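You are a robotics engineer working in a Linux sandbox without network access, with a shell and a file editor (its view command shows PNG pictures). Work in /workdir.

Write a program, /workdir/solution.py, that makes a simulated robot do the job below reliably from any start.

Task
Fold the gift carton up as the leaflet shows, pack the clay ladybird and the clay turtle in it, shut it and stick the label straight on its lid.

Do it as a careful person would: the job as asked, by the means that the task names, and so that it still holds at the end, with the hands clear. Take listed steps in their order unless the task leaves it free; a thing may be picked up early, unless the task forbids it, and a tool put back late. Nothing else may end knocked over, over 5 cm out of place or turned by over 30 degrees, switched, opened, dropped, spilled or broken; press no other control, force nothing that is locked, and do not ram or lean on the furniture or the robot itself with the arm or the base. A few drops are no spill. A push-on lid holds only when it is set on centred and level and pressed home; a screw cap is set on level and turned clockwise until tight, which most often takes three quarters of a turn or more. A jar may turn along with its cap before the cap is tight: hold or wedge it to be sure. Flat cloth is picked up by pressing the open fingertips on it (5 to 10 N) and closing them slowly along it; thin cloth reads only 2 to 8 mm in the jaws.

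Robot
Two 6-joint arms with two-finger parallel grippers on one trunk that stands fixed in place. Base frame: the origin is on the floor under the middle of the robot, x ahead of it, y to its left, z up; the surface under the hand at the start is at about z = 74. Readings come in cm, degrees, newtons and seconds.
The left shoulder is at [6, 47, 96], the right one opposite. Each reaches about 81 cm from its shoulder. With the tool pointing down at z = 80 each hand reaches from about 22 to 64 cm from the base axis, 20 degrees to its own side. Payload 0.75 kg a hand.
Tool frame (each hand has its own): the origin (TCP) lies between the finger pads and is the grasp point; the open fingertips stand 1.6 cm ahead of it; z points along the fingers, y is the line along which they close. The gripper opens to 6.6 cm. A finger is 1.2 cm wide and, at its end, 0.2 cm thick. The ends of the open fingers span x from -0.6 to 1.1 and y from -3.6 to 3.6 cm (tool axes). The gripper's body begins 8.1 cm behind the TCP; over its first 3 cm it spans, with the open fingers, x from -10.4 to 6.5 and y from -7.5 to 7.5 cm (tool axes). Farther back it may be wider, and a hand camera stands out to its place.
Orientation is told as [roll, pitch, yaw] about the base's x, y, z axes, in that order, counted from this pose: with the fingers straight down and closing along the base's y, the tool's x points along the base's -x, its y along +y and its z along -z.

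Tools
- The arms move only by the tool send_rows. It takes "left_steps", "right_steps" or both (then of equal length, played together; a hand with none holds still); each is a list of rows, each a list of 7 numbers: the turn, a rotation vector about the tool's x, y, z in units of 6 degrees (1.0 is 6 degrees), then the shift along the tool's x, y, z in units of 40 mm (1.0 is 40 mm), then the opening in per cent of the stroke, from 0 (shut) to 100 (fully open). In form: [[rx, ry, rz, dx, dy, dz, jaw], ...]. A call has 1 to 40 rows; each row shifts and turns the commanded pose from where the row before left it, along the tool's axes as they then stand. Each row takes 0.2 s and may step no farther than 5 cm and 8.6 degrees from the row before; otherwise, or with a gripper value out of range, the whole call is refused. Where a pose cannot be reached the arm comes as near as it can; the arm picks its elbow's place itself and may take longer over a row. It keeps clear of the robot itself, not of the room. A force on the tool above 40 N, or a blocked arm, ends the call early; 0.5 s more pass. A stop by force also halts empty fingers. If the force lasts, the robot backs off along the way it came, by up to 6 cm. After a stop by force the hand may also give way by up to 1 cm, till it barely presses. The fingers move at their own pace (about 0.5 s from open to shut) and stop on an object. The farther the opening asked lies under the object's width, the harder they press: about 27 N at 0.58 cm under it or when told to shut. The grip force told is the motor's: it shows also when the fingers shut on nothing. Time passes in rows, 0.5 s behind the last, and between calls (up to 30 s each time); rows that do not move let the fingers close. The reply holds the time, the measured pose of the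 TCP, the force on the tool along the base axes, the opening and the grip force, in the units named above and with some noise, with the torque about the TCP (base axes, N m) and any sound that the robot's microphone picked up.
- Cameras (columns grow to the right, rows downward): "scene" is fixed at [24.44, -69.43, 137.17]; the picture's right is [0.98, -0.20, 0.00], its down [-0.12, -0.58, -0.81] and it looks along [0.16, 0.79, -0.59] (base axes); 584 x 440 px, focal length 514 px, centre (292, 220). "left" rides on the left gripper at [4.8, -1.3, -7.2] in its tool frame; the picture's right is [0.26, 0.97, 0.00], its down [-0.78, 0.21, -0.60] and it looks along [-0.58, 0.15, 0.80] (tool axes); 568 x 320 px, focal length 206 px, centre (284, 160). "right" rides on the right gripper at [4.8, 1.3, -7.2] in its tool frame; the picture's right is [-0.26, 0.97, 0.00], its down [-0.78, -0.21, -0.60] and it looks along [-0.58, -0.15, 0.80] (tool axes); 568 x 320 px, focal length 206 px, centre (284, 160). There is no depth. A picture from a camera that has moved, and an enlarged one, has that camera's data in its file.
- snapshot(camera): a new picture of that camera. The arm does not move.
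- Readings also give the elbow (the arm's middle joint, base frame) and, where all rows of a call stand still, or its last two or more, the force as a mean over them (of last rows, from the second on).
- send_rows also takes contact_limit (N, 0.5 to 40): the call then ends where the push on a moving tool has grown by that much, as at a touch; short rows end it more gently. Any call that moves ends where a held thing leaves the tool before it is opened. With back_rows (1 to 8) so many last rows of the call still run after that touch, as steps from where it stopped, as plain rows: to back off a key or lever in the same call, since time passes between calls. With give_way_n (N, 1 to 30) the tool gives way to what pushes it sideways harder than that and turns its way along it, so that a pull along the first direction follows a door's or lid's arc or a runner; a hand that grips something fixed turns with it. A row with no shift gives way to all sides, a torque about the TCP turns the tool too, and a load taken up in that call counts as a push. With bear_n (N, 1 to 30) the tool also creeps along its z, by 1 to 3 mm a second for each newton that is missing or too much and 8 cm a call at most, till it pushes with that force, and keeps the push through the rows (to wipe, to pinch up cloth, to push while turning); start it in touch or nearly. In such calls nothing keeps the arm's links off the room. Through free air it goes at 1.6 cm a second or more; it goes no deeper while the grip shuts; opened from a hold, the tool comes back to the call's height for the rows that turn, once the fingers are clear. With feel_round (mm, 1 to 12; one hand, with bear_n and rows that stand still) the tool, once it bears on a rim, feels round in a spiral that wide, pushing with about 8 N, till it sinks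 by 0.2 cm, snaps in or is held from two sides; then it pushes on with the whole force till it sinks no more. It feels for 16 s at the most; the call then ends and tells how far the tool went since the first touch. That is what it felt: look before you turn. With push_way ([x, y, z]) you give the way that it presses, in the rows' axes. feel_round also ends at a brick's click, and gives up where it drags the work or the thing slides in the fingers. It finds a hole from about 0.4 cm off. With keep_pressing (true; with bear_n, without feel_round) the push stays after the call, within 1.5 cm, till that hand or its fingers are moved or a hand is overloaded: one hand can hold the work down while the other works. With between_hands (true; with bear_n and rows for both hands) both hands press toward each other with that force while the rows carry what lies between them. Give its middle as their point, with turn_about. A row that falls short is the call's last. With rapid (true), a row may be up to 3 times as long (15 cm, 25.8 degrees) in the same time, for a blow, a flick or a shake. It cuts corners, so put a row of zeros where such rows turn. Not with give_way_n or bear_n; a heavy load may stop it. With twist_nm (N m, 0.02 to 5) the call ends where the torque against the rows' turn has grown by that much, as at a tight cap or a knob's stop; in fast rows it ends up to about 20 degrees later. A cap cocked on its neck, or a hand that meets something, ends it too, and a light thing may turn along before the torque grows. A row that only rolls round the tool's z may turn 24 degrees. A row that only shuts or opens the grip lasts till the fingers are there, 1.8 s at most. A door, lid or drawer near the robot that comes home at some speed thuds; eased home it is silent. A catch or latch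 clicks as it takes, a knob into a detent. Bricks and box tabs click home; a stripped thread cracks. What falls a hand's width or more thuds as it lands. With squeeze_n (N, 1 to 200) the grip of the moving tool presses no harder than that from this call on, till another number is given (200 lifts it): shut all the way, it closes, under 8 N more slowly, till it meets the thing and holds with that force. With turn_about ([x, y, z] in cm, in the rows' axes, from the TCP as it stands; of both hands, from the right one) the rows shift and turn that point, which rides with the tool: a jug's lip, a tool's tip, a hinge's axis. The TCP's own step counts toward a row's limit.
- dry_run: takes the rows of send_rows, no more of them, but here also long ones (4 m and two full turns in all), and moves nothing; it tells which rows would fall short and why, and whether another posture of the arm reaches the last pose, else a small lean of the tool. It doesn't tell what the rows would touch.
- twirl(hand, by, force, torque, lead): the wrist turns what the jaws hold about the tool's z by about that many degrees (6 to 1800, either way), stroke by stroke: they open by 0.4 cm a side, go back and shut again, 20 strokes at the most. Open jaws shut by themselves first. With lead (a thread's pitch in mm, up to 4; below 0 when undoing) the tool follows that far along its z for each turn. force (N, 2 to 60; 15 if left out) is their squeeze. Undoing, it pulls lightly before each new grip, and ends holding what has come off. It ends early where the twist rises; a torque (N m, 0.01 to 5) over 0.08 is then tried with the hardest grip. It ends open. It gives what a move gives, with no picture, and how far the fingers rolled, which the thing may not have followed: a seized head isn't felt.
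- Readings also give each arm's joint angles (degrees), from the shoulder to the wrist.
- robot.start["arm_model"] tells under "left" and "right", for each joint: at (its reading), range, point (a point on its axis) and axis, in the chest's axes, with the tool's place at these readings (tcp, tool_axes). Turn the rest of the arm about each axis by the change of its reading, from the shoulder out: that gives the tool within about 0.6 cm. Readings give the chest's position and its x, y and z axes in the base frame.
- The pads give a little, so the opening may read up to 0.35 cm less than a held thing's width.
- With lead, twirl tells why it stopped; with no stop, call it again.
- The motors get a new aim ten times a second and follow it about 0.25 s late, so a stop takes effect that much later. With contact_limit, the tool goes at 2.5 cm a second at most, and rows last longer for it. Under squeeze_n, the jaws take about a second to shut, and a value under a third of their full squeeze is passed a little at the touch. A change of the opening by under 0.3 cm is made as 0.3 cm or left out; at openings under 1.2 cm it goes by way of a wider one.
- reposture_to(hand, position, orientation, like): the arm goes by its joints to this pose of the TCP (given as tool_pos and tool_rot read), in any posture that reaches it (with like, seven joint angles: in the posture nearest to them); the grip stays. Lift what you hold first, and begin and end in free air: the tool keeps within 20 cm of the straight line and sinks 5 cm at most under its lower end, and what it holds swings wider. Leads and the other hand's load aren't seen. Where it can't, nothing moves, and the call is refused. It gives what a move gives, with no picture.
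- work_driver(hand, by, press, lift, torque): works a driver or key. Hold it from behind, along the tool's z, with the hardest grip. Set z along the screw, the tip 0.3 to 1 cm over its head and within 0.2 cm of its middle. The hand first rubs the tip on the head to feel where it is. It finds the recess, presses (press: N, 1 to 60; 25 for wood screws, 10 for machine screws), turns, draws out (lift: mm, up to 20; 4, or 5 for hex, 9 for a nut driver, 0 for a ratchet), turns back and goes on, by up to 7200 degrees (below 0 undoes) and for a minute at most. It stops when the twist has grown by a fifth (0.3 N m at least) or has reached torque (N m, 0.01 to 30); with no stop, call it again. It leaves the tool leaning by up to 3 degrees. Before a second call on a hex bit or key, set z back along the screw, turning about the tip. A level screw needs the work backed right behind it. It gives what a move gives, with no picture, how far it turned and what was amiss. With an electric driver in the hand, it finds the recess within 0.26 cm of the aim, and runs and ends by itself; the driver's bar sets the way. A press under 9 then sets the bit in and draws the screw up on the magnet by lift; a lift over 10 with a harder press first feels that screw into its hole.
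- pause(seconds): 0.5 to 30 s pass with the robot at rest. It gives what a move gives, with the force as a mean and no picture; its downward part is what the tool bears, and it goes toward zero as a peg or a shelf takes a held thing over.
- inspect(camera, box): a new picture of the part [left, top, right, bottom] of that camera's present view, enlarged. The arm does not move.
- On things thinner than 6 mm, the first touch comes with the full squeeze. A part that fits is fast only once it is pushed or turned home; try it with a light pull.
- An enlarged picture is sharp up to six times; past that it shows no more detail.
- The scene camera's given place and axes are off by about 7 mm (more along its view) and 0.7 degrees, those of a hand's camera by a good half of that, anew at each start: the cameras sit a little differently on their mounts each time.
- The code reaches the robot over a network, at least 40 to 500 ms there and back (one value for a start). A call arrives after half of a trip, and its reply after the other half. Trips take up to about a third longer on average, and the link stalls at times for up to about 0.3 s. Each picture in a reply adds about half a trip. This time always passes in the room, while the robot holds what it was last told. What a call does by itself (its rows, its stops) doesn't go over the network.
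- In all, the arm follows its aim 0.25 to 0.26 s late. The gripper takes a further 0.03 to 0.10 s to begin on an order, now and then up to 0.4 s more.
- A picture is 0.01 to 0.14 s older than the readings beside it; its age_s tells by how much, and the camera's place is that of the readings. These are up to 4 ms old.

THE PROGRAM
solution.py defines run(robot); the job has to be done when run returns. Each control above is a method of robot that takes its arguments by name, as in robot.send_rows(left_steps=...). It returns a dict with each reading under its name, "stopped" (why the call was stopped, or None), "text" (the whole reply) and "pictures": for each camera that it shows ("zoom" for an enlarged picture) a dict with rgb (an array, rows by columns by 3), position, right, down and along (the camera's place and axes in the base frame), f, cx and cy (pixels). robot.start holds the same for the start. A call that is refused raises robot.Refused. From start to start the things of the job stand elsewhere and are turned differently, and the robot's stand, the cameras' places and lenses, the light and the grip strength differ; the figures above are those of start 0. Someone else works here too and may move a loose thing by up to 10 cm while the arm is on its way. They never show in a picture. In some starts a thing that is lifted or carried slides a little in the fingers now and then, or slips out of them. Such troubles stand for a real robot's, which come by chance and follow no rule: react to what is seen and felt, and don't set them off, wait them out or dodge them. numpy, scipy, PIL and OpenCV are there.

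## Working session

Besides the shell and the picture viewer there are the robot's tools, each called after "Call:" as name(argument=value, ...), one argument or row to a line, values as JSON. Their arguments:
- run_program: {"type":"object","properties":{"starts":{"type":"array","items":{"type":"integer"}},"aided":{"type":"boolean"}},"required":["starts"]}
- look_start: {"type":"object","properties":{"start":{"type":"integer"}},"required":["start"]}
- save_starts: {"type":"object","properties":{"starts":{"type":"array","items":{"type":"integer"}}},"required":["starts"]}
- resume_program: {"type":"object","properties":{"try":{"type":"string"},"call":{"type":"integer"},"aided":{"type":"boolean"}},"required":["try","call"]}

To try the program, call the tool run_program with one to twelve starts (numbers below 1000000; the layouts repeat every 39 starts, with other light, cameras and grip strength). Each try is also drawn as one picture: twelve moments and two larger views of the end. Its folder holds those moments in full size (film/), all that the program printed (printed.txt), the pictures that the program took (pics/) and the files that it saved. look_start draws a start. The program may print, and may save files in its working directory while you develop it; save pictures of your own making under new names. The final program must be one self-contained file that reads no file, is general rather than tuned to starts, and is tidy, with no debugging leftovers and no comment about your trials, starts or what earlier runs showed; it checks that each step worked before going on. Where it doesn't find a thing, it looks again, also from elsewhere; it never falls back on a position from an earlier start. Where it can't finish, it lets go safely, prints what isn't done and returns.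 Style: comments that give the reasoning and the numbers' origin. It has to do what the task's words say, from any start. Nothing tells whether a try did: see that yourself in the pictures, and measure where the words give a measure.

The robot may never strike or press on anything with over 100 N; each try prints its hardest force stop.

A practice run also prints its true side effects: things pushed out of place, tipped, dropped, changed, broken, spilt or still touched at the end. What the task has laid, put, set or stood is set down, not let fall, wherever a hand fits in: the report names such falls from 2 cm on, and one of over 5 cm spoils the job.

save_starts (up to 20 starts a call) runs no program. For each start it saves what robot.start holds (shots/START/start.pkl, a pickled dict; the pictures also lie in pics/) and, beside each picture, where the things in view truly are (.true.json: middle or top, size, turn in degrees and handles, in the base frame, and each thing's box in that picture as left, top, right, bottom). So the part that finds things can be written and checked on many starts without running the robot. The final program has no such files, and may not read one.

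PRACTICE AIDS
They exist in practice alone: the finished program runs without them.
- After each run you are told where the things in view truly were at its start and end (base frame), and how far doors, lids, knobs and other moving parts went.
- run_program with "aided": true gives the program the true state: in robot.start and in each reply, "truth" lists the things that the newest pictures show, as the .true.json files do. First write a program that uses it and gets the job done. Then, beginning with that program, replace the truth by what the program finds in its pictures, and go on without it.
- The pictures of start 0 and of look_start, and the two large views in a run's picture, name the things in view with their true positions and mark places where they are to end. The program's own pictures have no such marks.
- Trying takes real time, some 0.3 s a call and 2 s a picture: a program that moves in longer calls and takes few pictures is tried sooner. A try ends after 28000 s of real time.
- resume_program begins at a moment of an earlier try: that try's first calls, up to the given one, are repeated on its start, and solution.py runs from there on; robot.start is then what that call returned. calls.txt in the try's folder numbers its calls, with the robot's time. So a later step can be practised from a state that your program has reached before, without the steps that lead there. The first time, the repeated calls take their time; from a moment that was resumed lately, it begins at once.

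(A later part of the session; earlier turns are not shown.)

Call:
run_program(
  starts=[3,4,27,13,17,20,31,11,30,1],
  aided=true,
)

```text
start 3: the program ran to its end; ended at 972 s after 356 calls; force stops 0; side effects: none; picture: runs/063_start3/film.png
truly, at the start (base frame, cm): gift carton middle [33.5, 0.1, 74.7], turned -90.0 degrees; clay ladybird middle [50.1, 21.9, 75.5], turned -81.0 degrees; gift carton inside top [33.9, 0.1, 74.9], turned -90.0 degrees; clay turtle middle [49.0, 34.8, 75.5], turned -90.0 degrees; label middle [43.9, -32.0, 82.1], turned -90.0 degrees; gift carton right outer wall middle [33.4, -11.2, 74.7], turned to 0.0 degrees (shut 90.0, open 0.0); gift carton right wall top middle [33.4, -14.5, 74.7], turned to -0.0 degrees (shut 90.0, open 0.0); gift carton right inner wall middle [33.4, -17.7, 74.7], turned to -0.0 degrees (shut 90.0, open 0.0); gift carton right front ear middle [25.7, -10.0, 74.7], turned to -0.0 degrees (shut 90.0, open 0.0); gift carton right back ear middle [41.1, -10.1, 74.7], turned to 0.0 degrees (shut 90.0, open 0.0); gift carton front wall middle [25.7, 0.1, 74.7], turned to 0.0 degrees (shut 90.0, open 0.0); gift carton back wall middle [41.4, 0.0, 74.7], turned to -0.0 degrees (shut 90.0, open 0.0); blue craft board middle [41.0, 0.0, 74.3], turned -90.0 degrees; gift carton left inner wall middle [33.6, 17.8, 74.7], turned to -0.0 degrees (shut 90.0, open 0.0); gift carton right lid wing middle [49.0, -9.3, 74.7], turned to 0.0 degrees (shut 90.0, open 0.0); gift carton left wall top middle [33.5, 14.6, 74.7], turned to -0.0 degrees (shut 90.0, open 0.0)
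truly, at the end (base frame, cm): gift carton inside top [38.5, 5.9, 74.9], turned -80.0 degrees; label middle [38.5, 3.9, 80.6], turned -81.0 degrees; gift carton lid middle [38.2, 5.9, 80.4], turned to 91.5 degrees (shut 90.0, open 0.0); gift carton left wall top middle [36.8, 13.8, 80.6], turned to 93.9 degrees (shut 90.0, open 0.0); gift carton right wall top middle [39.5, -2.0, 80.6], turned to 93.5 degrees (shut 90.0, open 0.0); gift carton back wall middle [42.9, 6.7, 77.7], turned to 91.3 degrees (shut 90.0, open 0.0); gift carton right lid wing middle [39.4, -0.8, 78.3], turned to 100.9 degrees (shut 90.0, open 0.0); gift carton front wall middle [33.3, 5.0, 77.7], turned to 89.2 degrees (shut 90.0, open 0.0); gift carton left inner wall middle [36.8, 13.4, 77.7], turned to 85.4 degrees (shut 90.0, open 0.0); gift carton right inner wall middle [39.5, -1.7, 77.7], turned to 85.8 degrees (shut 90.0, open 0.0); gift carton right outer wall middle [39.6, -2.4, 77.7], turned to 89.6 degrees (shut 90.0, open 0.0); blue craft board middle [40.9, 0.1, 74.3], turned -90.0 degrees; label feeder middle [48.4, -32.0, 78.3], turned -90.0 degrees; leaflet middle [76.3, -1.9, 87.3], turned -87.0 degrees
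truly, parts that move: gift carton right outer wall turns from 90 (shut) to 0 (open) degrees: 0 at the start, -4.4 to 90.4 on the way, 89.6 at the end; gift carton right wall top turns from 90 (shut) to 0 (open) degrees: -0 at the start, -0 to 95.5 on the way, 93.5 at the end; gift carton right inner wall turns from 90 (shut) to 0 (open) degrees: -0 at the start, -0 to 110.1 on the way, 85.8 at the end; gift carton right front ear turns from 90 (shut) to 0 (open) degrees: -0 at the start, -1.3 to 172 on the way, 89.7 at the end; gift carton right back ear turns from 90 (shut) to 0 (open) degrees: 0 at the start, -1.1 to 172 on the way, 89.7 at the end; gift carton front wall turns from 90 (shut) to 0 (open) degrees: 0 at the start, 0 to 137 on the way, 89.2 at the end; gift carton back wall turns from 90 (shut) to 0 (open) degrees: -0 at the start, -0 to 136.1 on the way, 91.3 at the end; gift carton left inner wall turns from 90 (shut) to 0 (open) degrees: -0 at the start, -0 to 109.1 on the way, 85.4 at the end
Done.

start 4: the program ran to its end; ended at 1029 s after 386 calls; force stops 0; side effects: none; picture: runs/063_start4/film.png
truly, at the start (base frame, cm): gift carton middle [33.6, 15.4, 74.7], turned -91.0 degrees; clay ladybird middle [46.3, 38.0, 75.5], turned 106.0 degrees; gift carton inside top [34.0, 15.3, 74.9], turned -91.0 degrees; clay turtle middle [39.0, 53.6, 75.5], turned -89.0 degrees; label middle [43.8, -16.8, 82.1], turned -91.0 degrees; gift carton right wall top middle [33.4, 0.8, 74.7], turned to -0.0 degrees (shut 90.0, open 0.0); gift carton right outer wall middle [33.5, 4.1, 74.7], turned to 0.0 degrees (shut 90.0, open 0.0); gift carton right inner wall middle [33.4, -2.4, 74.7], turned to -0.0 degrees (shut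 90.0, open 0.0); gift carton right back ear middle [41.2, 5.1, 74.7], turned to 0.0 degrees (shut 90.0, open 0.0); gift carton right front ear middle [25.8, 5.3, 74.7], turned to -0.0 degrees (shut 90.0, open 0.0); gift carton right lid wing middle [49.0, 5.8, 74.7], turned to 0.0 degrees (shut 90.0, open 0.0); gift carton back wall middle [41.5, 15.3, 74.7], turned to -0.0 degrees (shut 90.0, open 0.0); blue craft board middle [41.1, 15.3, 74.3], turned -91.0 degrees; gift carton front wall middle [25.8, 15.4, 74.7], turned to 0.0 degrees (shut 90.0, open 0.0); gift carton lid middle [49.1, 15.2, 74.7], turned to -0.0 degrees (shut 90.0, open 0.0); label feeder middle [48.4, -16.8, 78.3], turned -91.0 degrees
truly, at the end (base frame, cm): gift carton inside top [40.0, 13.2, 74.9], turned -80.0 degrees; label middle [39.7, 11.1, 80.6], turned -80.0 degrees; gift carton lid middle [39.6, 13.1, 80.4], turned to 91.5 degrees (shut 90.0, open 0.0); gift carton left wall top middle [38.1, 21.0, 80.6], turned to 94.0 degrees (shut 90.0, open 0.0); gift carton right wall top middle [41.0, 5.2, 80.6], turned to 94.0 degrees (shut 90.0, open 0.0); gift carton back wall middle [44.3, 14.0, 77.7], turned to 91.3 degrees (shut 90.0, open 0.0); gift carton right lid wing middle [40.9, 6.4, 78.3], turned to 100.8 degrees (shut 90.0, open 0.0); gift carton tuck flap middle [35.0, 12.3, 77.6], turned to 88.1 degrees (shut 90.0, open 0.0); gift carton front wall middle [34.7, 12.2, 77.7], turned to 89.2 degrees (shut 90.0, open 0.0); gift carton left inner wall middle [38.2, 20.6, 77.7], turned to 85.3 degrees (shut 90.0, open 0.0); gift carton right inner wall middle [40.9, 5.6, 77.7], turned to 85.3 degrees (shut 90.0, open 0.0); gift carton left outer wall middle [38.0, 21.3, 77.7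], turned to 89.6 degrees (shut 90.0, open 0.0); gift carton right outer wall middle [41.1, 4.9, 77.7], turned to 89.6 degrees (shut 90.0, open 0.0); blue craft board middle [41.0, 15.3, 74.3], turned -91.0 degrees; label feeder middle [48.2, -17.0, 78.3], turned -89.0 degrees; leaflet middle [75.8, 8.7, 87.3], turned -87.0 degrees
truly, parts that move: gift carton right wall top turns from 90 (shut) to 0 (open) degrees: -0 at the start, -0 to 95.6 on the way, 94 at the end; gift carton right outer wall turns from 90 (shut) to 0 (open) degrees: 0 at the start, -3.8 to 90.4 on the way, 89.6 at the end; gift carton right inner wall turns from 90 (shut) to 0 (open) degrees: -0 at the start, -0 to 110 on the way, 85.3 at the end; gift carton right back ear turns from 90 (shut) to 0 (open) degrees: 0 at the start, 0 to 172 on the way, 90 at the end; gift carton right front ear turns from 90 (shut) to 0 (open) degrees: -0 at the start, -1.3 to 172 on the way, 89.9 at the end; gift carton right lid wing turns from 90 (shut) to 0 (open) degrees: 0 at the start, -1 to 172 on the way, 100.8 at the end; gift carton back wall turns from 90 (shut) to 0 (open) degrees: -0 at the start, -0 to 135.2 on the way, 91.3 at the end; gift carton front wall turns from 90 (shut) to 0 (open) degrees: 0 at the start, 0 to 137.9 on the way, 89.2 at the end
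Done.

start 27: the program ran to its end; ended at 923 s after 380 calls; force stops 0; side effects: none; picture: runs/063_start27/film.png
truly, at the start (base frame, cm): gift carton middle [29.0, 13.0, 74.7], turned -90.0 degrees; clay ladybird middle [48.0, 34.4, 75.5], turned -73.0 degrees; gift carton inside top [29.4, 13.0, 74.9], turned -90.0 degrees; clay turtle middle [33.6, 38.1, 75.5], turned -106.0 degrees; label middle [39.5, -19.0, 82.1], turned -90.0 degrees; gift carton right back ear middle [36.7, 2.9, 74.7], turned to 0.0 degrees (shut 90.0, open 0.0); gift carton right wall top middle [29.0, -1.6, 74.7], turned to -0.0 degrees (shut 90.0, open 0.0); gift carton right inner wall middle [29.0, -4.8, 74.7], turned to -0.0 degrees (shut 90.0, open 0.0); gift carton right outer wall middle [29.0, 1.7, 74.7], turned to 0.0 degrees (shut 90.0, open 0.0); gift carton right lid wing middle [44.5, 3.7, 74.7], turned to 0.0 degrees (shut 90.0, open 0.0); gift carton back wall middle [36.9, 13.0, 74.7], turned to -0.0 degrees (shut 90.0, open 0.0); gift carton right front ear middle [21.3, 2.9, 74.7], turned to -0.0 degrees (shut 90.0, open 0.0); blue craft board middle [36.5, 13.0, 74.3], turned -90.0 degrees; label feeder middle [44.1, -19.0, 78.3], turned -90.0 degrees; gift carton lid middle [44.5, 13.0, 74.7], turned to -0.0 degrees (shut 90.0, open 0.0); gift carton front wall middle [21.2, 13.0, 74.7], turned to 0.0 degrees (shut 90.0, open 0.0)
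truly, at the end (base frame, cm): gift carton inside top [39.0, 13.1, 74.9], turned -79.0 degrees; label middle [39.0, 11.2, 80.6], turned -79.0 degrees; gift carton lid middle [38.7, 13.0, 80.4], turned to 91.5 degrees (shut 90.0, open 0.0); gift carton left wall top middle [37.1, 20.9, 80.6], turned to 93.8 degrees (shut 90.0, open 0.0); gift carton right wall top middle [40.2, 5.1, 80.6], turned to 94.0 degrees (shut 90.0, open 0.0); gift carton back wall middle [43.4, 13.9, 77.7], turned to 91.3 degrees (shut 90.0, open 0.0); gift carton right lid wing middle [40.1, 6.3, 78.3], turned to 100.5 degrees (shut 90.0, open 0.0); gift carton front wall middle [33.8, 12.0, 77.7], turned to 89.2 degrees (shut 90.0, open 0.0); gift carton left inner wall middle [37.1, 20.5, 77.7], turned to 85.5 degrees (shut 90.0, open 0.0); gift carton right inner wall middle [40.1, 5.5, 77.7], turned to 85.3 degrees (shut 90.0, open 0.0); gift carton left outer wall middle [37.0, 21.2, 77.7], turned to 89.6 degrees (shut 90.0, open 0.0); gift carton right outer wall middle [40.3, 4.8, 77.7], turned to 89.6 degrees (shut 90.0, open 0.0); blue craft board middle [36.4, 13.0, 74.3], turned -90.0 degrees; label feeder middle [44.1, -19.0, 78.3], turned -90.0 degrees; leaflet middle [71.7, 12.6, 87.3], turned -89.0 degrees
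truly, parts that move: gift carton right back ear turns from 90 (shut) to 0 (open) degrees: 0 at the start, 0 to 172 on the way, 90 at the end; gift carton right wall top turns from 90 (shut) to 0 (open) degrees: -0 at the start, -0 to 95.4 on the way, 94 at the end; gift carton right inner wall turns from 90 (shut) to 0 (open) degrees: -0 at the start, -0 to 110.1 on the way, 85.3 at the end; gift carton right outer wall turns from 90 (shut) to 0 (open) degrees: 0 at the start, -5.1 to 90.4 on the way, 89.6 at the end; gift carton right lid wing turns from 90 (shut) to 0 (open) degrees: 0 at the start, -2 to 172 on the way, 100.5 at the end; gift carton back wall turns from 90 (shut) to 0 (open) degrees: -0 at the start, -0 to 135.3 on the way, 91.3 at the end; gift carton right front ear turns from 90 (shut) to 0 (open) degrees: -0 at the start, -1.3 to 172 on the way, 89.9 at the end; gift carton lid turns from 90 (shut) to 0 (open) degrees: -0 at the start, -8 to 91.5 on the way, 91.5 at the end
Done.

start 13: the program ran to its end; ended at 1034 s after 369 calls; force stops 0; side effects: none; picture: runs/063_start13/film.png
truly, at the start (base frame, cm): gift carton middle [33.8, 13.2, 74.7], turned -91.0 degrees; clay ladybird middle [52.2, 50.5, 75.5], turned 93.0 degrees; gift carton inside top [34.2, 13.2, 74.9], turned -91.0 degrees; clay turtle middle [31.9, 43.8, 75.5], turned -57.0 degrees; label middle [44.1, -18.9, 82.1], turned -91.0 degrees; gift carton right outer wall middle [33.7, 1.9, 74.7], turned to 0.0 degrees (shut 90.0, open 0.0); gift carton right wall top middle [33.7, -1.3, 74.7], turned to -0.0 degrees (shut 90.0, open 0.0); gift carton right inner wall middle [33.7, -4.5, 74.7], turned to -0.0 degrees (shut 90.0, open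 0.0); gift carton right back ear middle [41.4, 3.1, 74.7], turned to 0.0 degrees (shut 90.0, open 0.0); gift carton right front ear middle [26.0, 3.2, 74.7], turned to -0.0 degrees (shut 90.0, open 0.0); gift carton back wall middle [41.7, 13.2, 74.7], turned to -0.0 degrees (shut 90.0, open 0.0); blue craft board middle [41.3, 13.2, 74.3], turned -91.0 degrees; gift carton right lid wing middle [49.3, 3.8, 74.7], turned to 0.0 degrees (shut 90.0, open 0.0); gift carton front wall middle [26.0, 13.3, 74.7], turned to 0.0 degrees (shut 90.0, open 0.0); gift carton lid middle [49.4, 13.1, 74.7], turned to -0.0 degrees (shut 90.0, open 0.0); label feeder middle [48.6, -18.9, 78.3], turned -91.0 degrees
truly, at the end (base frame, cm): gift carton inside top [38.8, 13.1, 74.9], turned -79.0 degrees; label middle [38.8, 10.9, 80.6], turned -78.0 degrees; gift carton lid middle [38.4, 13.1, 80.4], turned to 91.5 degrees (shut 90.0, open 0.0); gift carton left wall top middle [36.8, 20.9, 80.6], turned to 93.9 degrees (shut 90.0, open 0.0); gift carton right wall top middle [40.0, 5.2, 80.6], turned to 93.9 degrees (shut 90.0, open 0.0); gift carton back wall middle [43.2, 14.0, 77.7], turned to 91.3 degrees (shut 90.0, open 0.0); gift carton right lid wing middle [39.9, 6.4, 78.3], turned to 101.0 degrees (shut 90.0, open 0.0); gift carton front wall middle [33.6, 12.1, 77.7], turned to 89.1 degrees (shut 90.0, open 0.0); gift carton left inner wall middle [36.9, 20.5, 77.7], turned to 85.4 degrees (shut 90.0, open 0.0); gift carton right inner wall middle [39.9, 5.6, 77.7], turned to 85.4 degrees (shut 90.0, open 0.0); gift carton right outer wall middle [40.1, 4.9, 77.7], turned to 89.6 degrees (shut 90.0, open 0.0); blue craft board middle [41.3, 13.2, 74.3], turned -91.0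 degrees; label feeder middle [48.6, -18.9, 78.3], turned -91.0 degrees; leaflet middle [76.3, 10.3, 87.3], turned -89.0 degrees
truly, parts that move: gift carton right outer wall turns from 90 (shut) to 0 (open) degrees: 0 at the start, -4 to 90.4 on the way, 89.6 at the end; gift carton right wall top turns from 90 (shut) to 0 (open) degrees: -0 at the start, -0 to 95.7 on the way, 93.9 at the end; gift carton right inner wall turns from 90 (shut) to 0 (open) degrees: -0 at the start, -0 to 110.1 on the way, 85.4 at the end; gift carton right back ear turns from 90 (shut) to 0 (open) degrees: 0 at the start, 0 to 172 on the way, 89.9 at the end; gift carton right front ear turns from 90 (shut) to 0 (open) degrees: -0 at the start, -1.3 to 172 on the way, 89.5 at the end; gift carton back wall turns from 90 (shut) to 0 (open) degrees: -0 at the start, -0 to 133.6 on the way, 91.3 at the end; gift carton right lid wing turns from 90 (shut) to 0 (open) degrees: 0 at the start, -4.4 to 172 on the way, 101 at the end; gift carton front wall turns from 90 (shut) to 0 (open) degrees: 0 at the start, 0 to 140.1 on the way, 89.1 at the end
Done.

start 17: the program ran to its end; ended at 992 s after 357 calls; force stops 0; side effects: none; picture: runs/063_start17/film.png
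truly, at the start (base frame, cm): gift carton middle [34.0, 13.0, 74.7], turned -90.0 degrees; clay ladybird middle [54.4, 37.9, 75.5], turned -155.0 degrees; gift carton inside top [34.4, 13.0, 74.9], turned -90.0 degrees; clay turtle middle [51.2, 29.2, 75.5], turned -142.0 degrees; label middle [44.5, -19.0, 82.1], turned -90.0 degrees; gift carton right wall top middle [34.0, -1.6, 74.7], turned to -0.0 degrees (shut 90.0, open 0.0); gift carton right inner wall middle [34.0, -4.8, 74.7], turned to -0.0 degrees (shut 90.0, open 0.0); gift carton right outer wall middle [34.0, 1.7, 74.7], turned to 0.0 degrees (shut 90.0, open 0.0); gift carton right back ear middle [41.7, 2.9, 74.7], turned to 0.0 degrees (shut 90.0, open 0.0); gift carton right front ear middle [26.3, 2.9, 74.7], turned to -0.0 degrees (shut 90.0, open 0.0); gift carton left inner wall middle [34.0, 30.8, 74.7], turned to -0.0 degrees (shut 90.0, open 0.0); gift carton left wall top middle [34.0, 27.6, 74.7], turned to -0.0 degrees (shut 90.0, open 0.0); gift carton right lid wing middle [49.5, 3.7, 74.7], turned to 0.0 degrees (shut 90.0, open 0.0); gift carton left outer wall middle [34.0, 24.3, 74.7], turned to 0.0 degrees (shut 90.0, open 0.0); gift carton back wall middle [41.9, 13.0, 74.7], turned to -0.0 degrees (shut 90.0, open 0.0); blue craft board middle [41.5, 13.0, 74.3], turned -90.0 degrees
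truly, at the end (base frame, cm): gift carton inside top [38.9, 13.1, 74.9], turned -80.0 degrees; label middle [38.9, 11.0, 80.6], turned -80.0 degrees; gift carton lid middle [38.5, 13.0, 80.4], turned to 91.5 degrees (shut 90.0, open 0.0); gift carton right wall top middle [39.9, 5.1, 80.6], turned to 94.1 degrees (shut 90.0, open 0.0); gift carton left wall top middle [37.1, 20.9, 80.6], turned to 93.8 degrees (shut 90.0, open 0.0); gift carton back wall middle [43.2, 13.9, 77.7], turned to 91.3 degrees (shut 90.0, open 0.0); gift carton right lid wing middle [39.8, 6.4, 78.3], turned to 101.1 degrees (shut 90.0, open 0.0); gift carton tuck flap middle [33.9, 12.2, 77.6], turned to 88.1 degrees (shut 90.0, open 0.0); gift carton front wall middle [33.6, 12.2, 77.7], turned to 89.1 degrees (shut 90.0, open 0.0); gift carton right inner wall middle [39.8, 5.5, 77.7], turned to 85.2 degrees (shut 90.0, open 0.0); gift carton left inner wall middle [37.1, 20.5, 77.7], turned to 85.5 degrees (shut 90.0, open 0.0); gift carton right outer wall middle [39.9, 4.8, 77.7], turned to 89.6 degrees (shut 90.0, open 0.0); gift carton left outer wall middle [37.0, 21.2, 77.7], turned to 89.6 degrees (shut 90.0, open 0.0); blue craft board middle [41.4, 13.0, 74.3], turned -90.0 degrees; label feeder middle [49.1, -19.0, 78.3], turned -90.0 degrees; leaflet middle [76.4, 18.6, 87.3], turned -93.0 degrees
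truly, parts that move: gift carton right wall top turns from 90 (shut) to 0 (open) degrees: -0 at the start, -0 to 95.6 on the way, 94.1 at the end; gift carton right inner wall turns from 90 (shut) to 0 (open) degrees: -0 at the start, -0 to 109.6 on the way, 85.2 at the end; gift carton right outer wall turns from 90 (shut) to 0 (open) degrees: 0 at the start, -5.1 to 90.1 on the way, 89.6 at the end; gift carton right back ear turns from 90 (shut) to 0 (open) degrees: 0 at the start, 0 to 172 on the way, 89.4 at the end; gift carton right front ear turns from 90 (shut) to 0 (open) degrees: -0 at the start, -1.3 to 172 on the way, 89.7 at the end; gift carton left inner wall turns from 90 (shut) to 0 (open) degrees: -0 at the start, -0 to 109 on the way, 85.5 at the end; gift carton left wall top turns from 90 (shut) to 0 (open) degrees: -0 at the start, -0 to 98.7 on the way, 93.8 at the end; gift carton right lid wing turns from 90 (shut) to 0 (open) degrees: 0 at the start, -1.4 to 172 on the way, 101.1 at the end
Done.

start 20: the program ran to its end; ended at 968 s after 358 calls; force stops 0; side effects: none; picture: runs/063_start20/film.png
truly, at the start (base frame, cm): gift carton middle [34.0, 13.0, 74.7], turned -90.0 degrees; clay ladybird middle [51.7, 43.1, 75.5], turned 138.0 degrees; gift carton inside top [34.4, 13.0, 74.9], turned -90.0 degrees; clay turtle middle [37.5, 51.5, 75.5], turned 102.0 degrees; label middle [44.5, -19.0, 82.1], turned -90.0 degrees; gift carton right outer wall middle [34.0, 1.7, 74.7], turned to 0.0 degrees (shut 90.0, open 0.0); gift carton right wall top middle [34.0, -1.6, 74.7], turned to -0.0 degrees (shut 90.0, open 0.0); gift carton right inner wall middle [34.0, -4.8, 74.7], turned to -0.0 degrees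 (shut 90.0, open 0.0); gift carton right back ear middle [41.7, 2.9, 74.7], turned to 0.0 degrees (shut 90.0, open 0.0); gift carton right front ear middle [26.3, 2.9, 74.7], turned to -0.0 degrees (shut 90.0, open 0.0); gift carton back wall middle [41.9, 13.0, 74.7], turned to -0.0 degrees (shut 90.0, open 0.0); gift carton right lid wing middle [49.5, 3.7, 74.7], turned to 0.0 degrees (shut 90.0, open 0.0); blue craft board middle [41.5, 13.0, 74.3], turned -90.0 degrees; gift carton front wall middle [26.2, 13.0, 74.7], turned to 0.0 degrees (shut 90.0, open 0.0); gift carton left inner wall middle [34.0, 30.8, 74.7], turned to -0.0 degrees (shut 90.0, open 0.0); gift carton left wall top middle [34.0, 27.6, 74.7], turned to -0.0 degrees (shut 90.0, open 0.0)
truly, at the end (base frame, cm): label middle [39.3, 11.2, 80.6], turned -81.0 degrees; gift carton lid middle [39.0, 13.0, 80.4], turned to 91.5 degrees (shut 90.0, open 0.0); gift carton left wall top middle [37.6, 20.9, 80.6], turned to 93.7 degrees (shut 90.0, open 0.0); gift carton right wall top middle [40.3, 5.1, 80.6], turned to 93.7 degrees (shut 90.0, open 0.0); gift carton back wall middle [43.7, 13.8, 77.7], turned to 91.3 degrees (shut 90.0, open 0.0); gift carton right lid wing middle [40.2, 6.3, 78.3], turned to 101.0 degrees (shut 90.0, open 0.0); gift carton tuck flap middle [34.4, 12.2, 77.6], turned to 88.1 degrees (shut 90.0, open 0.0); gift carton front wall middle [34.1, 12.2, 77.7], turned to 89.1 degrees (shut 90.0, open 0.0); gift carton left inner wall middle [37.6, 20.5, 77.7], turned to 85.6 degrees (shut 90.0, open 0.0); gift carton right inner wall middle [40.2, 5.5, 77.7], turned to 85.6 degrees (shut 90.0, open 0.0); gift carton left outer wall middle [37.5, 21.2, 77.7], turned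 to 89.5 degrees (shut 90.0, open 0.0); gift carton right outer wall middle [40.4, 4.8, 77.7], turned to 89.6 degrees (shut 90.0, open 0.0); blue craft board middle [41.4, 13.0, 74.3], turned -90.0 degrees; label feeder middle [49.1, -19.0, 78.3], turned -90.0 degrees; leaflet middle [76.0, 20.5, 87.3], turned -93.0 degrees
truly, parts that move: gift carton right outer wall turns from 90 (shut) to 0 (open) degrees: 0 at the start, -5.2 to 90.7 on the way, 89.6 at the end; gift carton right wall top turns from 90 (shut) to 0 (open) degrees: -0 at the start, -0 to 95.2 on the way, 93.7 at the end; gift carton right inner wall turns from 90 (shut) to 0 (open) degrees: -0 at the start, -0 to 110.3 on the way, 85.6 at the end; gift carton right back ear turns from 90 (shut) to 0 (open) degrees: 0 at the start, 0 to 172 on the way, 89.4 at the end; gift carton right front ear turns from 90 (shut) to 0 (open) degrees: -0 at the start, -1.3 to 172 on the way, 90 at the end; gift carton back wall turns from 90 (shut) to 0 (open) degrees: -0 at the start, -0 to 134.6 on the way, 91.3 at the end; gift carton right lid wing turns from 90 (shut) to 0 (open) degrees: 0 at the start, -1.6 to 172 on the way, 101 at the end; gift carton front wall turns from 90 (shut) to 0 (open) degrees: 0 at the start, 0 to 137.3 on the way, 89.1 at the end
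Done.

start 31: the program ran to its end; ended at 878 s after 348 calls; force stops 0; side effects: none; picture: runs/063_start31/film.png
truly, at the start (base frame, cm): gift carton middle [29.0, 13.0, 74.7], turned -90.0 degrees; clay ladybird middle [35.2, 52.0, 75.5], turned 52.0 degrees; gift carton inside top [29.4, 13.0, 74.9], turned -90.0 degrees; clay turtle middle [44.3, 46.5, 75.5], turned -61.0 degrees; label middle [39.5, -19.0, 82.1], turned -90.0 degrees; gift carton right outer wall middle [29.0, 1.7, 74.7], turned to 0.0 degrees (shut 90.0, open 0.0); gift carton right wall top middle [29.0, -1.6, 74.7], turned to -0.0 degrees (shut 90.0, open 0.0); gift carton right inner wall middle [29.0, -4.8, 74.7], turned to -0.0 degrees (shut 90.0, open 0.0); gift carton right front ear middle [21.3, 2.9, 74.7], turned to -0.0 degrees (shut 90.0, open 0.0); gift carton right back ear middle [36.7, 2.9, 74.7], turned to 0.0 degrees (shut 90.0, open 0.0); gift carton front wall middle [21.2, 13.0, 74.7], turned to 0.0 degrees (shut 90.0, open 0.0); gift carton back wall middle [36.9, 13.0, 74.7], turned to -0.0 degrees (shut 90.0, open 0.0); blue craft board middle [36.5, 13.0, 74.3], turned -90.0 degrees; gift carton right lid wing middle [44.5, 3.7, 74.7], turned to 0.0 degrees (shut 90.0, open 0.0); gift carton lid middle [44.5, 13.0, 74.7], turned to -0.0 degrees (shut 90.0, open 0.0); gift carton left outer wall middle [29.0, 24.3, 74.7], turned to 0.0 degrees (shut 90.0, open 0.0)
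truly, at the end (base frame, cm): gift carton inside top [40.0, 13.1, 74.9], turned -79.0 degrees; label middle [40.2, 11.0, 80.6], turned -80.0 degrees; gift carton lid middle [39.6, 13.1, 80.4], turned to 91.5 degrees (shut 90.0, open 0.0); gift carton left wall top middle [38.0, 20.9, 80.6], turned to 93.4 degrees (shut 90.0, open 0.0); gift carton right wall top middle [41.2, 5.2, 80.6], turned to 94.1 degrees (shut 90.0, open 0.0); gift carton back wall middle [44.3, 14.0, 77.7], turned to 91.3 degrees (shut 90.0, open 0.0); gift carton right lid wing middle [41.1, 6.4, 78.3], turned to 99.9 degrees (shut 90.0, open 0.0); gift carton tuck flap middle [35.0, 12.2, 77.6], turned to 88.1 degrees (shut 90.0, open 0.0); gift carton front wall middle [34.7, 12.1, 77.7], turned to 89.1 degrees (shut 90.0, open 0.0); gift carton left inner wall middle [38.1, 20.6, 77.7], turned to 85.9 degrees (shut 90.0, open 0.0); gift carton right inner wall middle [41.1, 5.6, 77.7], turned to 85.2 degrees (shut 90.0, open 0.0); gift carton left outer wall middle [37.9, 21.3, 77.7], turned to 89.6 degrees (shut 90.0, open 0.0); gift carton right outer wall middle [41.2, 4.9, 77.7], turned to 89.6 degrees (shut 90.0, open 0.0); blue craft board middle [36.4, 13.0, 74.3], turned -90.0 degrees; label feeder middle [44.1, -19.0, 78.3], turned -90.0 degrees; leaflet middle [71.4, 10.5, 87.3], turned -89.0 degrees
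truly, parts that move: gift carton right outer wall turns from 90 (shut) to 0 (open) degrees: 0 at the start, -5.3 to 90.4 on the way, 89.6 at the end; gift carton right wall top turns from 90 (shut) to 0 (open) degrees: -0 at the start, -0 to 95.6 on the way, 94.1 at the end; gift carton right inner wall turns from 90 (shut) to 0 (open) degrees: -0 at the start, -0 to 110.2 on the way, 85.2 at the end; gift carton right front ear turns from 90 (shut) to 0 (open) degrees: -0 at the start, -1.3 to 172 on the way, 89.9 at the end; gift carton right back ear turns from 90 (shut) to 0 (open) degrees: 0 at the start, -1.5 to 172 on the way, 90 at the end; gift carton front wall turns from 90 (shut) to 0 (open) degrees: 0 at the start, 0 to 137.5 on the way, 89.1 at the end; gift carton back wall turns from 90 (shut) to 0 (open) degrees: -0 at the start, -0 to 136.3 on the way, 91.3 at the end; gift carton right lid wing turns from 90 (shut) to 0 (open) degrees: 0 at the start, -3.1 to 172 on the way, 99.9 at the end
Done.

start 11: the program ran to its end; ended at 802 s after 328 calls; force stops 0; side effects: none; picture: runs/063_start11/film.png
truly, at the start (base frame, cm): gift carton middle [33.4, -6.1, 74.7], turned -90.0 degrees; clay ladybird middle [36.0, 19.1, 75.5], turned 61.0 degrees; gift carton inside top [33.8, -6.1, 74.9], turned -90.0 degrees; clay turtle middle [37.2, 31.2, 75.5], turned -62.0 degrees; label middle [43.7, -38.2, 82.1], turned -90.0 degrees; gift carton left inner wall middle [33.6, 11.7, 74.7], turned to -0.0 degrees (shut 90.0, open 0.0); gift carton left wall top middle [33.5, 8.5, 74.7], turned to -0.0 degrees (shut 90.0, open 0.0); gift carton left outer wall middle [33.5, 5.2, 74.7], turned to 0.0 degrees (shut 90.0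, open 0.0); gift carton left front ear middle [25.8, 4.1, 74.7], turned to -0.0 degrees (shut 90.0, open 0.0); gift carton left back ear middle [41.2, 4.0, 74.7], turned to 0.0 degrees (shut 90.0, open 0.0); gift carton right wall top middle [33.3, -20.7, 74.7], turned to -0.0 degrees (shut 90.0, open 0.0); gift carton right inner wall middle [33.3, -23.9, 74.7], turned to -0.0 degrees (shut 90.0, open 0.0); gift carton right outer wall middle [33.3, -17.4, 74.7], turned to 0.0 degrees (shut 90.0, open 0.0); gift carton right back ear middle [41.0, -16.3, 74.7], turned to 0.0 degrees (shut 90.0, open 0.0); gift carton left lid wing middle [49.0, 3.1, 74.7], turned to 0.0 degrees (shut 90.0, open 0.0); gift carton right lid wing middle [48.9, -15.6, 74.7], turned to 0.0 degrees (shut 90.0, open 0.0)
truly, at the end (base frame, cm): gift carton middle [39.6, 4.4, 74.7], turned -80.0 degrees; clay ladybird middle [40.2, 1.7, 75.8], turned 5.0 degrees; gift carton inside top [40.0, 4.5, 74.9], turned -80.0 degrees; clay turtle middle [39.6, 7.2, 75.8], turned 11.0 degrees; label middle [43.7, -38.1, 82.1], turned -90.0 degrees; gift carton left lid wing middle [41.2, 11.6, 85.4], turned to 100.4 degrees (shut 90.0, open 0.0); gift carton right lid wing middle [43.5, -1.8, 85.4], turned to 100.6 degrees (shut 90.0, open 0.0); gift carton tuck flap middle [42.5, 4.9, 91.8], turned to 51.3 degrees (shut 90.0, open 0.0); gift carton right wall top middle [41.0, -3.5, 80.6], turned to 93.7 degrees (shut 90.0, open 0.0); gift carton left wall top middle [38.2, 12.3, 80.6], turned to 93.5 degrees (shut 90.0, open 0.0); gift carton right outer wall middle [41.0, -3.8, 77.7], turned to 89.5 degrees (shut 90.0, open 0.0); gift carton lid middle [44.5, 5.2, 85.4], turned to -0.6 degrees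 (shut 90.0, open 0.0); gift carton right inner wall middle [40.9, -3.1, 77.7], turned to 85.6 degrees (shut 90.0, open 0.0); gift carton left outer wall middle [38.2, 12.6, 77.7], turned to 89.5 degrees (shut 90.0, open 0.0); gift carton left inner wall middle [38.3, 11.9, 77.7], turned to 85.8 degrees (shut 90.0, open 0.0); blue craft board middle [40.8, -6.1, 74.3], turned -90.0 degrees
truly, parts that move: gift carton left inner wall turns from 90 (shut) to 0 (open) degrees: -0 at the start, -0.4 to 108.9 on the way, 85.8 at the end; gift carton left wall top turns from 90 (shut) to 0 (open) degrees: -0 at the start, -0.6 to 98.8 on the way, 93.5 at the end; gift carton left outer wall turns from 90 (shut) to 0 (open) degrees: 0 at the start, -2.7 to 90.6 on the way, 89.5 at the end; gift carton left front ear turns from 90 (shut) to 0 (open) degrees: -0 at the start, -4.9 to 172 on the way, 89.4 at the end; gift carton left back ear turns from 90 (shut) to 0 (open) degrees: 0 at the start, -16.3 to 172 on the way, 89.4 at the end; gift carton right wall top turns from 90 (shut) to 0 (open) degrees: -0 at the start, -0 to 95.2 on the way, 93.7 at the end; gift carton right inner wall turns from 90 (shut) to 0 (open) degrees: -0 at the start, -0 to 110.1 on the way, 85.6 at the end; gift carton right outer wall turns from 90 (shut) to 0 (open) degrees: 0 at the start, -4.8 to 90.6 on the way, 89.5 at the end
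Stopped: the carton does not look as it should. Not done: bend the right wing, shut the lid, stick the label on, see that the label is straight.

start 30: the program ran to its end; ended at 868 s after 356 calls; force stops 0; side effects: none; picture: runs/063_start30/film.png
truly, at the start (base frame, cm): gift carton middle [29.0, -2.0, 74.7], turned -90.0 degrees; clay ladybird middle [48.5, 28.5, 75.5], turned 53.0 degrees; gift carton inside top [29.4, -2.0, 74.9], turned -90.0 degrees; clay turtle middle [49.9, 18.3, 75.5], turned 88.0 degrees; label middle [39.5, -34.0, 82.1], turned -90.0 degrees; gift carton right back ear middle [36.7, -12.1, 74.7], turned to 0.0 degrees (shut 90.0, open 0.0); gift carton right lid wing middle [44.5, -11.3, 74.7], turned to 0.0 degrees (shut 90.0, open 0.0); gift carton right outer wall middle [29.0, -13.3, 74.7], turned to 0.0 degrees (shut 90.0, open 0.0); gift carton right wall top middle [29.0, -16.6, 74.7], turned to -0.0 degrees (shut 90.0, open 0.0); gift carton right inner wall middle [29.0, -19.8, 74.7], turned to -0.0 degrees (shut 90.0, open 0.0); gift carton back wall middle [36.9, -2.0, 74.7], turned to -0.0 degrees (shut 90.0, open 0.0); blue craft board middle [36.5, -2.0, 74.3], turned -90.0 degrees; gift carton lid middle [44.5, -2.0, 74.7], turned to -0.0 degrees (shut 90.0, open 0.0); label feeder middle [44.1, -34.0, 78.3], turned -90.0 degrees; gift carton tuck flap middle [51.9, -2.0, 74.7], turned to -0.0 degrees (shut 90.0, open 0.0); gift carton right front ear middle [21.3, -12.1, 74.7], turned to -0.0 degrees (shut 90.0, open 0.0)
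truly, at the end (base frame, cm): gift carton inside top [39.0, 5.6, 74.9], turned -78.0 degrees; label middle [39.1, 3.7, 80.6], turned -79.0 degrees; gift carton lid middle [38.7, 5.6, 80.4], turned to 91.5 degrees (shut 90.0, open 0.0); gift carton left wall top middle [37.0, 13.4, 80.6], turned to 94.0 degrees (shut 90.0, open 0.0); gift carton right wall top middle [40.3, -2.3, 80.6], turned to 92.8 degrees (shut 90.0, open 0.0); gift carton back wall middle [43.4, 6.6, 77.7], turned to 91.3 degrees (shut 90.0, open 0.0); gift carton left lid wing middle [37.4, 12.2, 78.3], turned to 100.9 degrees (shut 90.0, open 0.0); gift carton right lid wing middle [40.2, -1.1, 78.3], turned to 100.3 degrees (shut 90.0, open 0.0); gift carton tuck flap middle [34.1, 4.6, 77.6], turned to 88.1 degrees (shut 90.0, open 0.0); gift carton front wall middle [33.8, 4.5, 77.7], turned to 89.2 degrees (shut 90.0, open 0.0); gift carton left inner wall middle [37.0, 13.0, 77.7], turned to 85.3 degrees (shut 90.0, open 0.0); gift carton right inner wall middle [40.2, -1.9, 77.7], turned to 86.5 degrees (shut 90.0, open 0.0); gift carton left outer wall middle [36.9, 13.7, 77.7], turned to 89.5 degrees (shut 90.0, open 0.0); gift carton right outer wall middle [40.4, -2.6, 77.7], turned to 89.6 degrees (shut 90.0, open 0.0); blue craft board middle [36.4, -1.9, 74.3], turned -90.0 degrees; label feeder middle [44.1, -34.0, 78.3], turned -90.0 degrees
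truly, parts that move: gift carton right back ear turns from 90 (shut) to 0 (open) degrees: 0 at the start, -2.3 to 172 on the way, 90 at the end; gift carton right lid wing turns from 90 (shut) to 0 (open) degrees: 0 at the start, -1.9 to 172 on the way, 100.3 at the end; gift carton right outer wall turns from 90 (shut) to 0 (open) degrees: 0 at the start, -4.8 to 90.4 on the way, 89.6 at the end; gift carton right wall top turns from 90 (shut) to 0 (open) degrees: -0 at the start, -0 to 93.9 on the way, 92.8 at the end; gift carton right inner wall turns from 90 (shut) to 0 (open) degrees: -0 at the start, -0 to 110.2 on the way, 86.5 at the end; gift carton back wall turns from 90 (shut) to 0 (open) degrees: -0 at the start, -0 to 136.5 on the way, 91.3 at the end; gift carton lid turns from 90 (shut) to 0 (open) degrees: -0 at the start, -15.9 to 91.5 on the way, 91.5 at the end; gift carton tuck flap turns from 90 (shut) to 0 (open) degrees: -0 at the start, -0.4 to 115.9 on the way, 88.1 at the end
Done.

start 1: the program ran to its end; ended at 890 s after 365 calls; force stops 0; side effects: none; picture: runs/063_start1/film.png
truly, at the start (base frame, cm): gift carton middle [33.3, 9.7, 74.7], turned -90.0 degrees; clay ladybird middle [30.7, 46.8, 75.5], turned -174.0 degrees; gift carton inside top [33.7, 9.7, 74.9], turned -90.0 degrees; clay turtle middle [46.7, 37.3, 75.5], turned 174.0 degrees; label middle [44.0, -22.3, 82.1], turned -90.0 degrees; gift carton right outer wall middle [33.3, -1.6, 74.7], turned to 0.0 degrees (shut 90.0, open 0.0); gift carton right back ear middle [41.0, -0.4, 74.7], turned to 0.0 degrees (shut 90.0, open 0.0); gift carton right wall top middle [33.4, -4.9, 74.7], turned to -0.0 degrees (shut 90.0, open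 0.0); gift carton back wall middle [41.2, 9.7, 74.7], turned to -0.0 degrees (shut 90.0, open 0.0); gift carton right front ear middle [25.6, -0.5, 74.7], turned to -0.0 degrees (shut 90.0, open 0.0); gift carton right inner wall middle [33.4, -8.1, 74.7], turned to -0.0 degrees (shut 90.0, open 0.0); blue craft board middle [40.8, 9.7, 74.3], turned -90.0 degrees; gift carton front wall middle [25.5, 9.7, 74.7], turned to 0.0 degrees (shut 90.0, open 0.0); gift carton right lid wing middle [48.9, 0.4, 74.7], turned to 0.0 degrees (shut 90.0, open 0.0); gift carton lid middle [48.8, 9.7, 74.7], turned to -0.0 degrees (shut 90.0, open 0.0); gift carton left back ear middle [41.0, 19.8, 74.7], turned to 0.0 degrees (shut 90.0, open 0.0)
truly, at the end (base frame, cm): gift carton inside top [38.9, 12.0, 74.9], turned -79.0 degrees; label middle [38.6, 10.1, 80.6], turned -79.0 degrees; gift carton lid middle [38.5, 11.9, 80.4], turned to 91.5 degrees (shut 90.0, open 0.0); gift carton left wall top middle [37.0, 19.8, 80.6], turned to 94.0 degrees (shut 90.0, open 0.0); gift carton right wall top middle [40.0, 4.1, 80.6], turned to 94.1 degrees (shut 90.0, open 0.0); gift carton back wall middle [43.3, 12.8, 77.7], turned to 91.3 degrees (shut 90.0, open 0.0); gift carton right lid wing middle [39.9, 5.3, 78.3], turned to 100.0 degrees (shut 90.0, open 0.0); gift carton front wall middle [33.6, 11.0, 77.7], turned to 89.2 degrees (shut 90.0, open 0.0); gift carton left inner wall middle [37.1, 19.5, 77.7], turned to 85.3 degrees (shut 90.0, open 0.0); gift carton right inner wall middle [39.9, 4.4, 77.7], turned to 85.2 degrees (shut 90.0, open 0.0); gift carton left outer wall middle [37.0, 20.2, 77.7], turned to 89.6 degrees (shut 90.0, open 0.0); gift carton right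 outer wall middle [40.0, 3.7, 77.7], turned to 89.6 degrees (shut 90.0, open 0.0); blue craft board middle [40.7, 9.7, 74.3], turned -90.0 degrees; label feeder middle [48.5, -22.3, 78.3], turned -90.0 degrees; leaflet middle [75.2, 16.5, 87.3], turned -90.0 degrees
truly, parts that move: gift carton right outer wall turns from 90 (shut) to 0 (open) degrees: 0 at the start, -5.1 to 90.5 on the way, 89.6 at the end; gift carton right back ear turns from 90 (shut) to 0 (open) degrees: 0 at the start, -1.1 to 172 on the way, 89.4 at the end; gift carton right wall top turns from 90 (shut) to 0 (open) degrees: -0 at the start, -0 to 95.6 on the way, 94.1 at the end; gift carton back wall turns from 90 (shut) to 0 (open) degrees: -0 at the start, -0 to 136.1 on the way, 91.3 at the end; gift carton right front ear turns from 90 (shut) to 0 (open) degrees: -0 at the start, -1.3 to 172 on the way, 89.4 at the end; gift carton right inner wall turns from 90 (shut) to 0 (open) degrees: -0 at the start, -0 to 109.8 on the way, 85.2 at the end; gift carton front wall turns from 90 (shut) to 0 (open) degrees: 0 at the start, 0 to 138.7 on the way, 89.2 at the end; gift carton right lid wing turns from 90 (shut) to 0 (open) degrees: 0 at the start, -2.7 to 172 on the way, 100 at the end
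Done.
```

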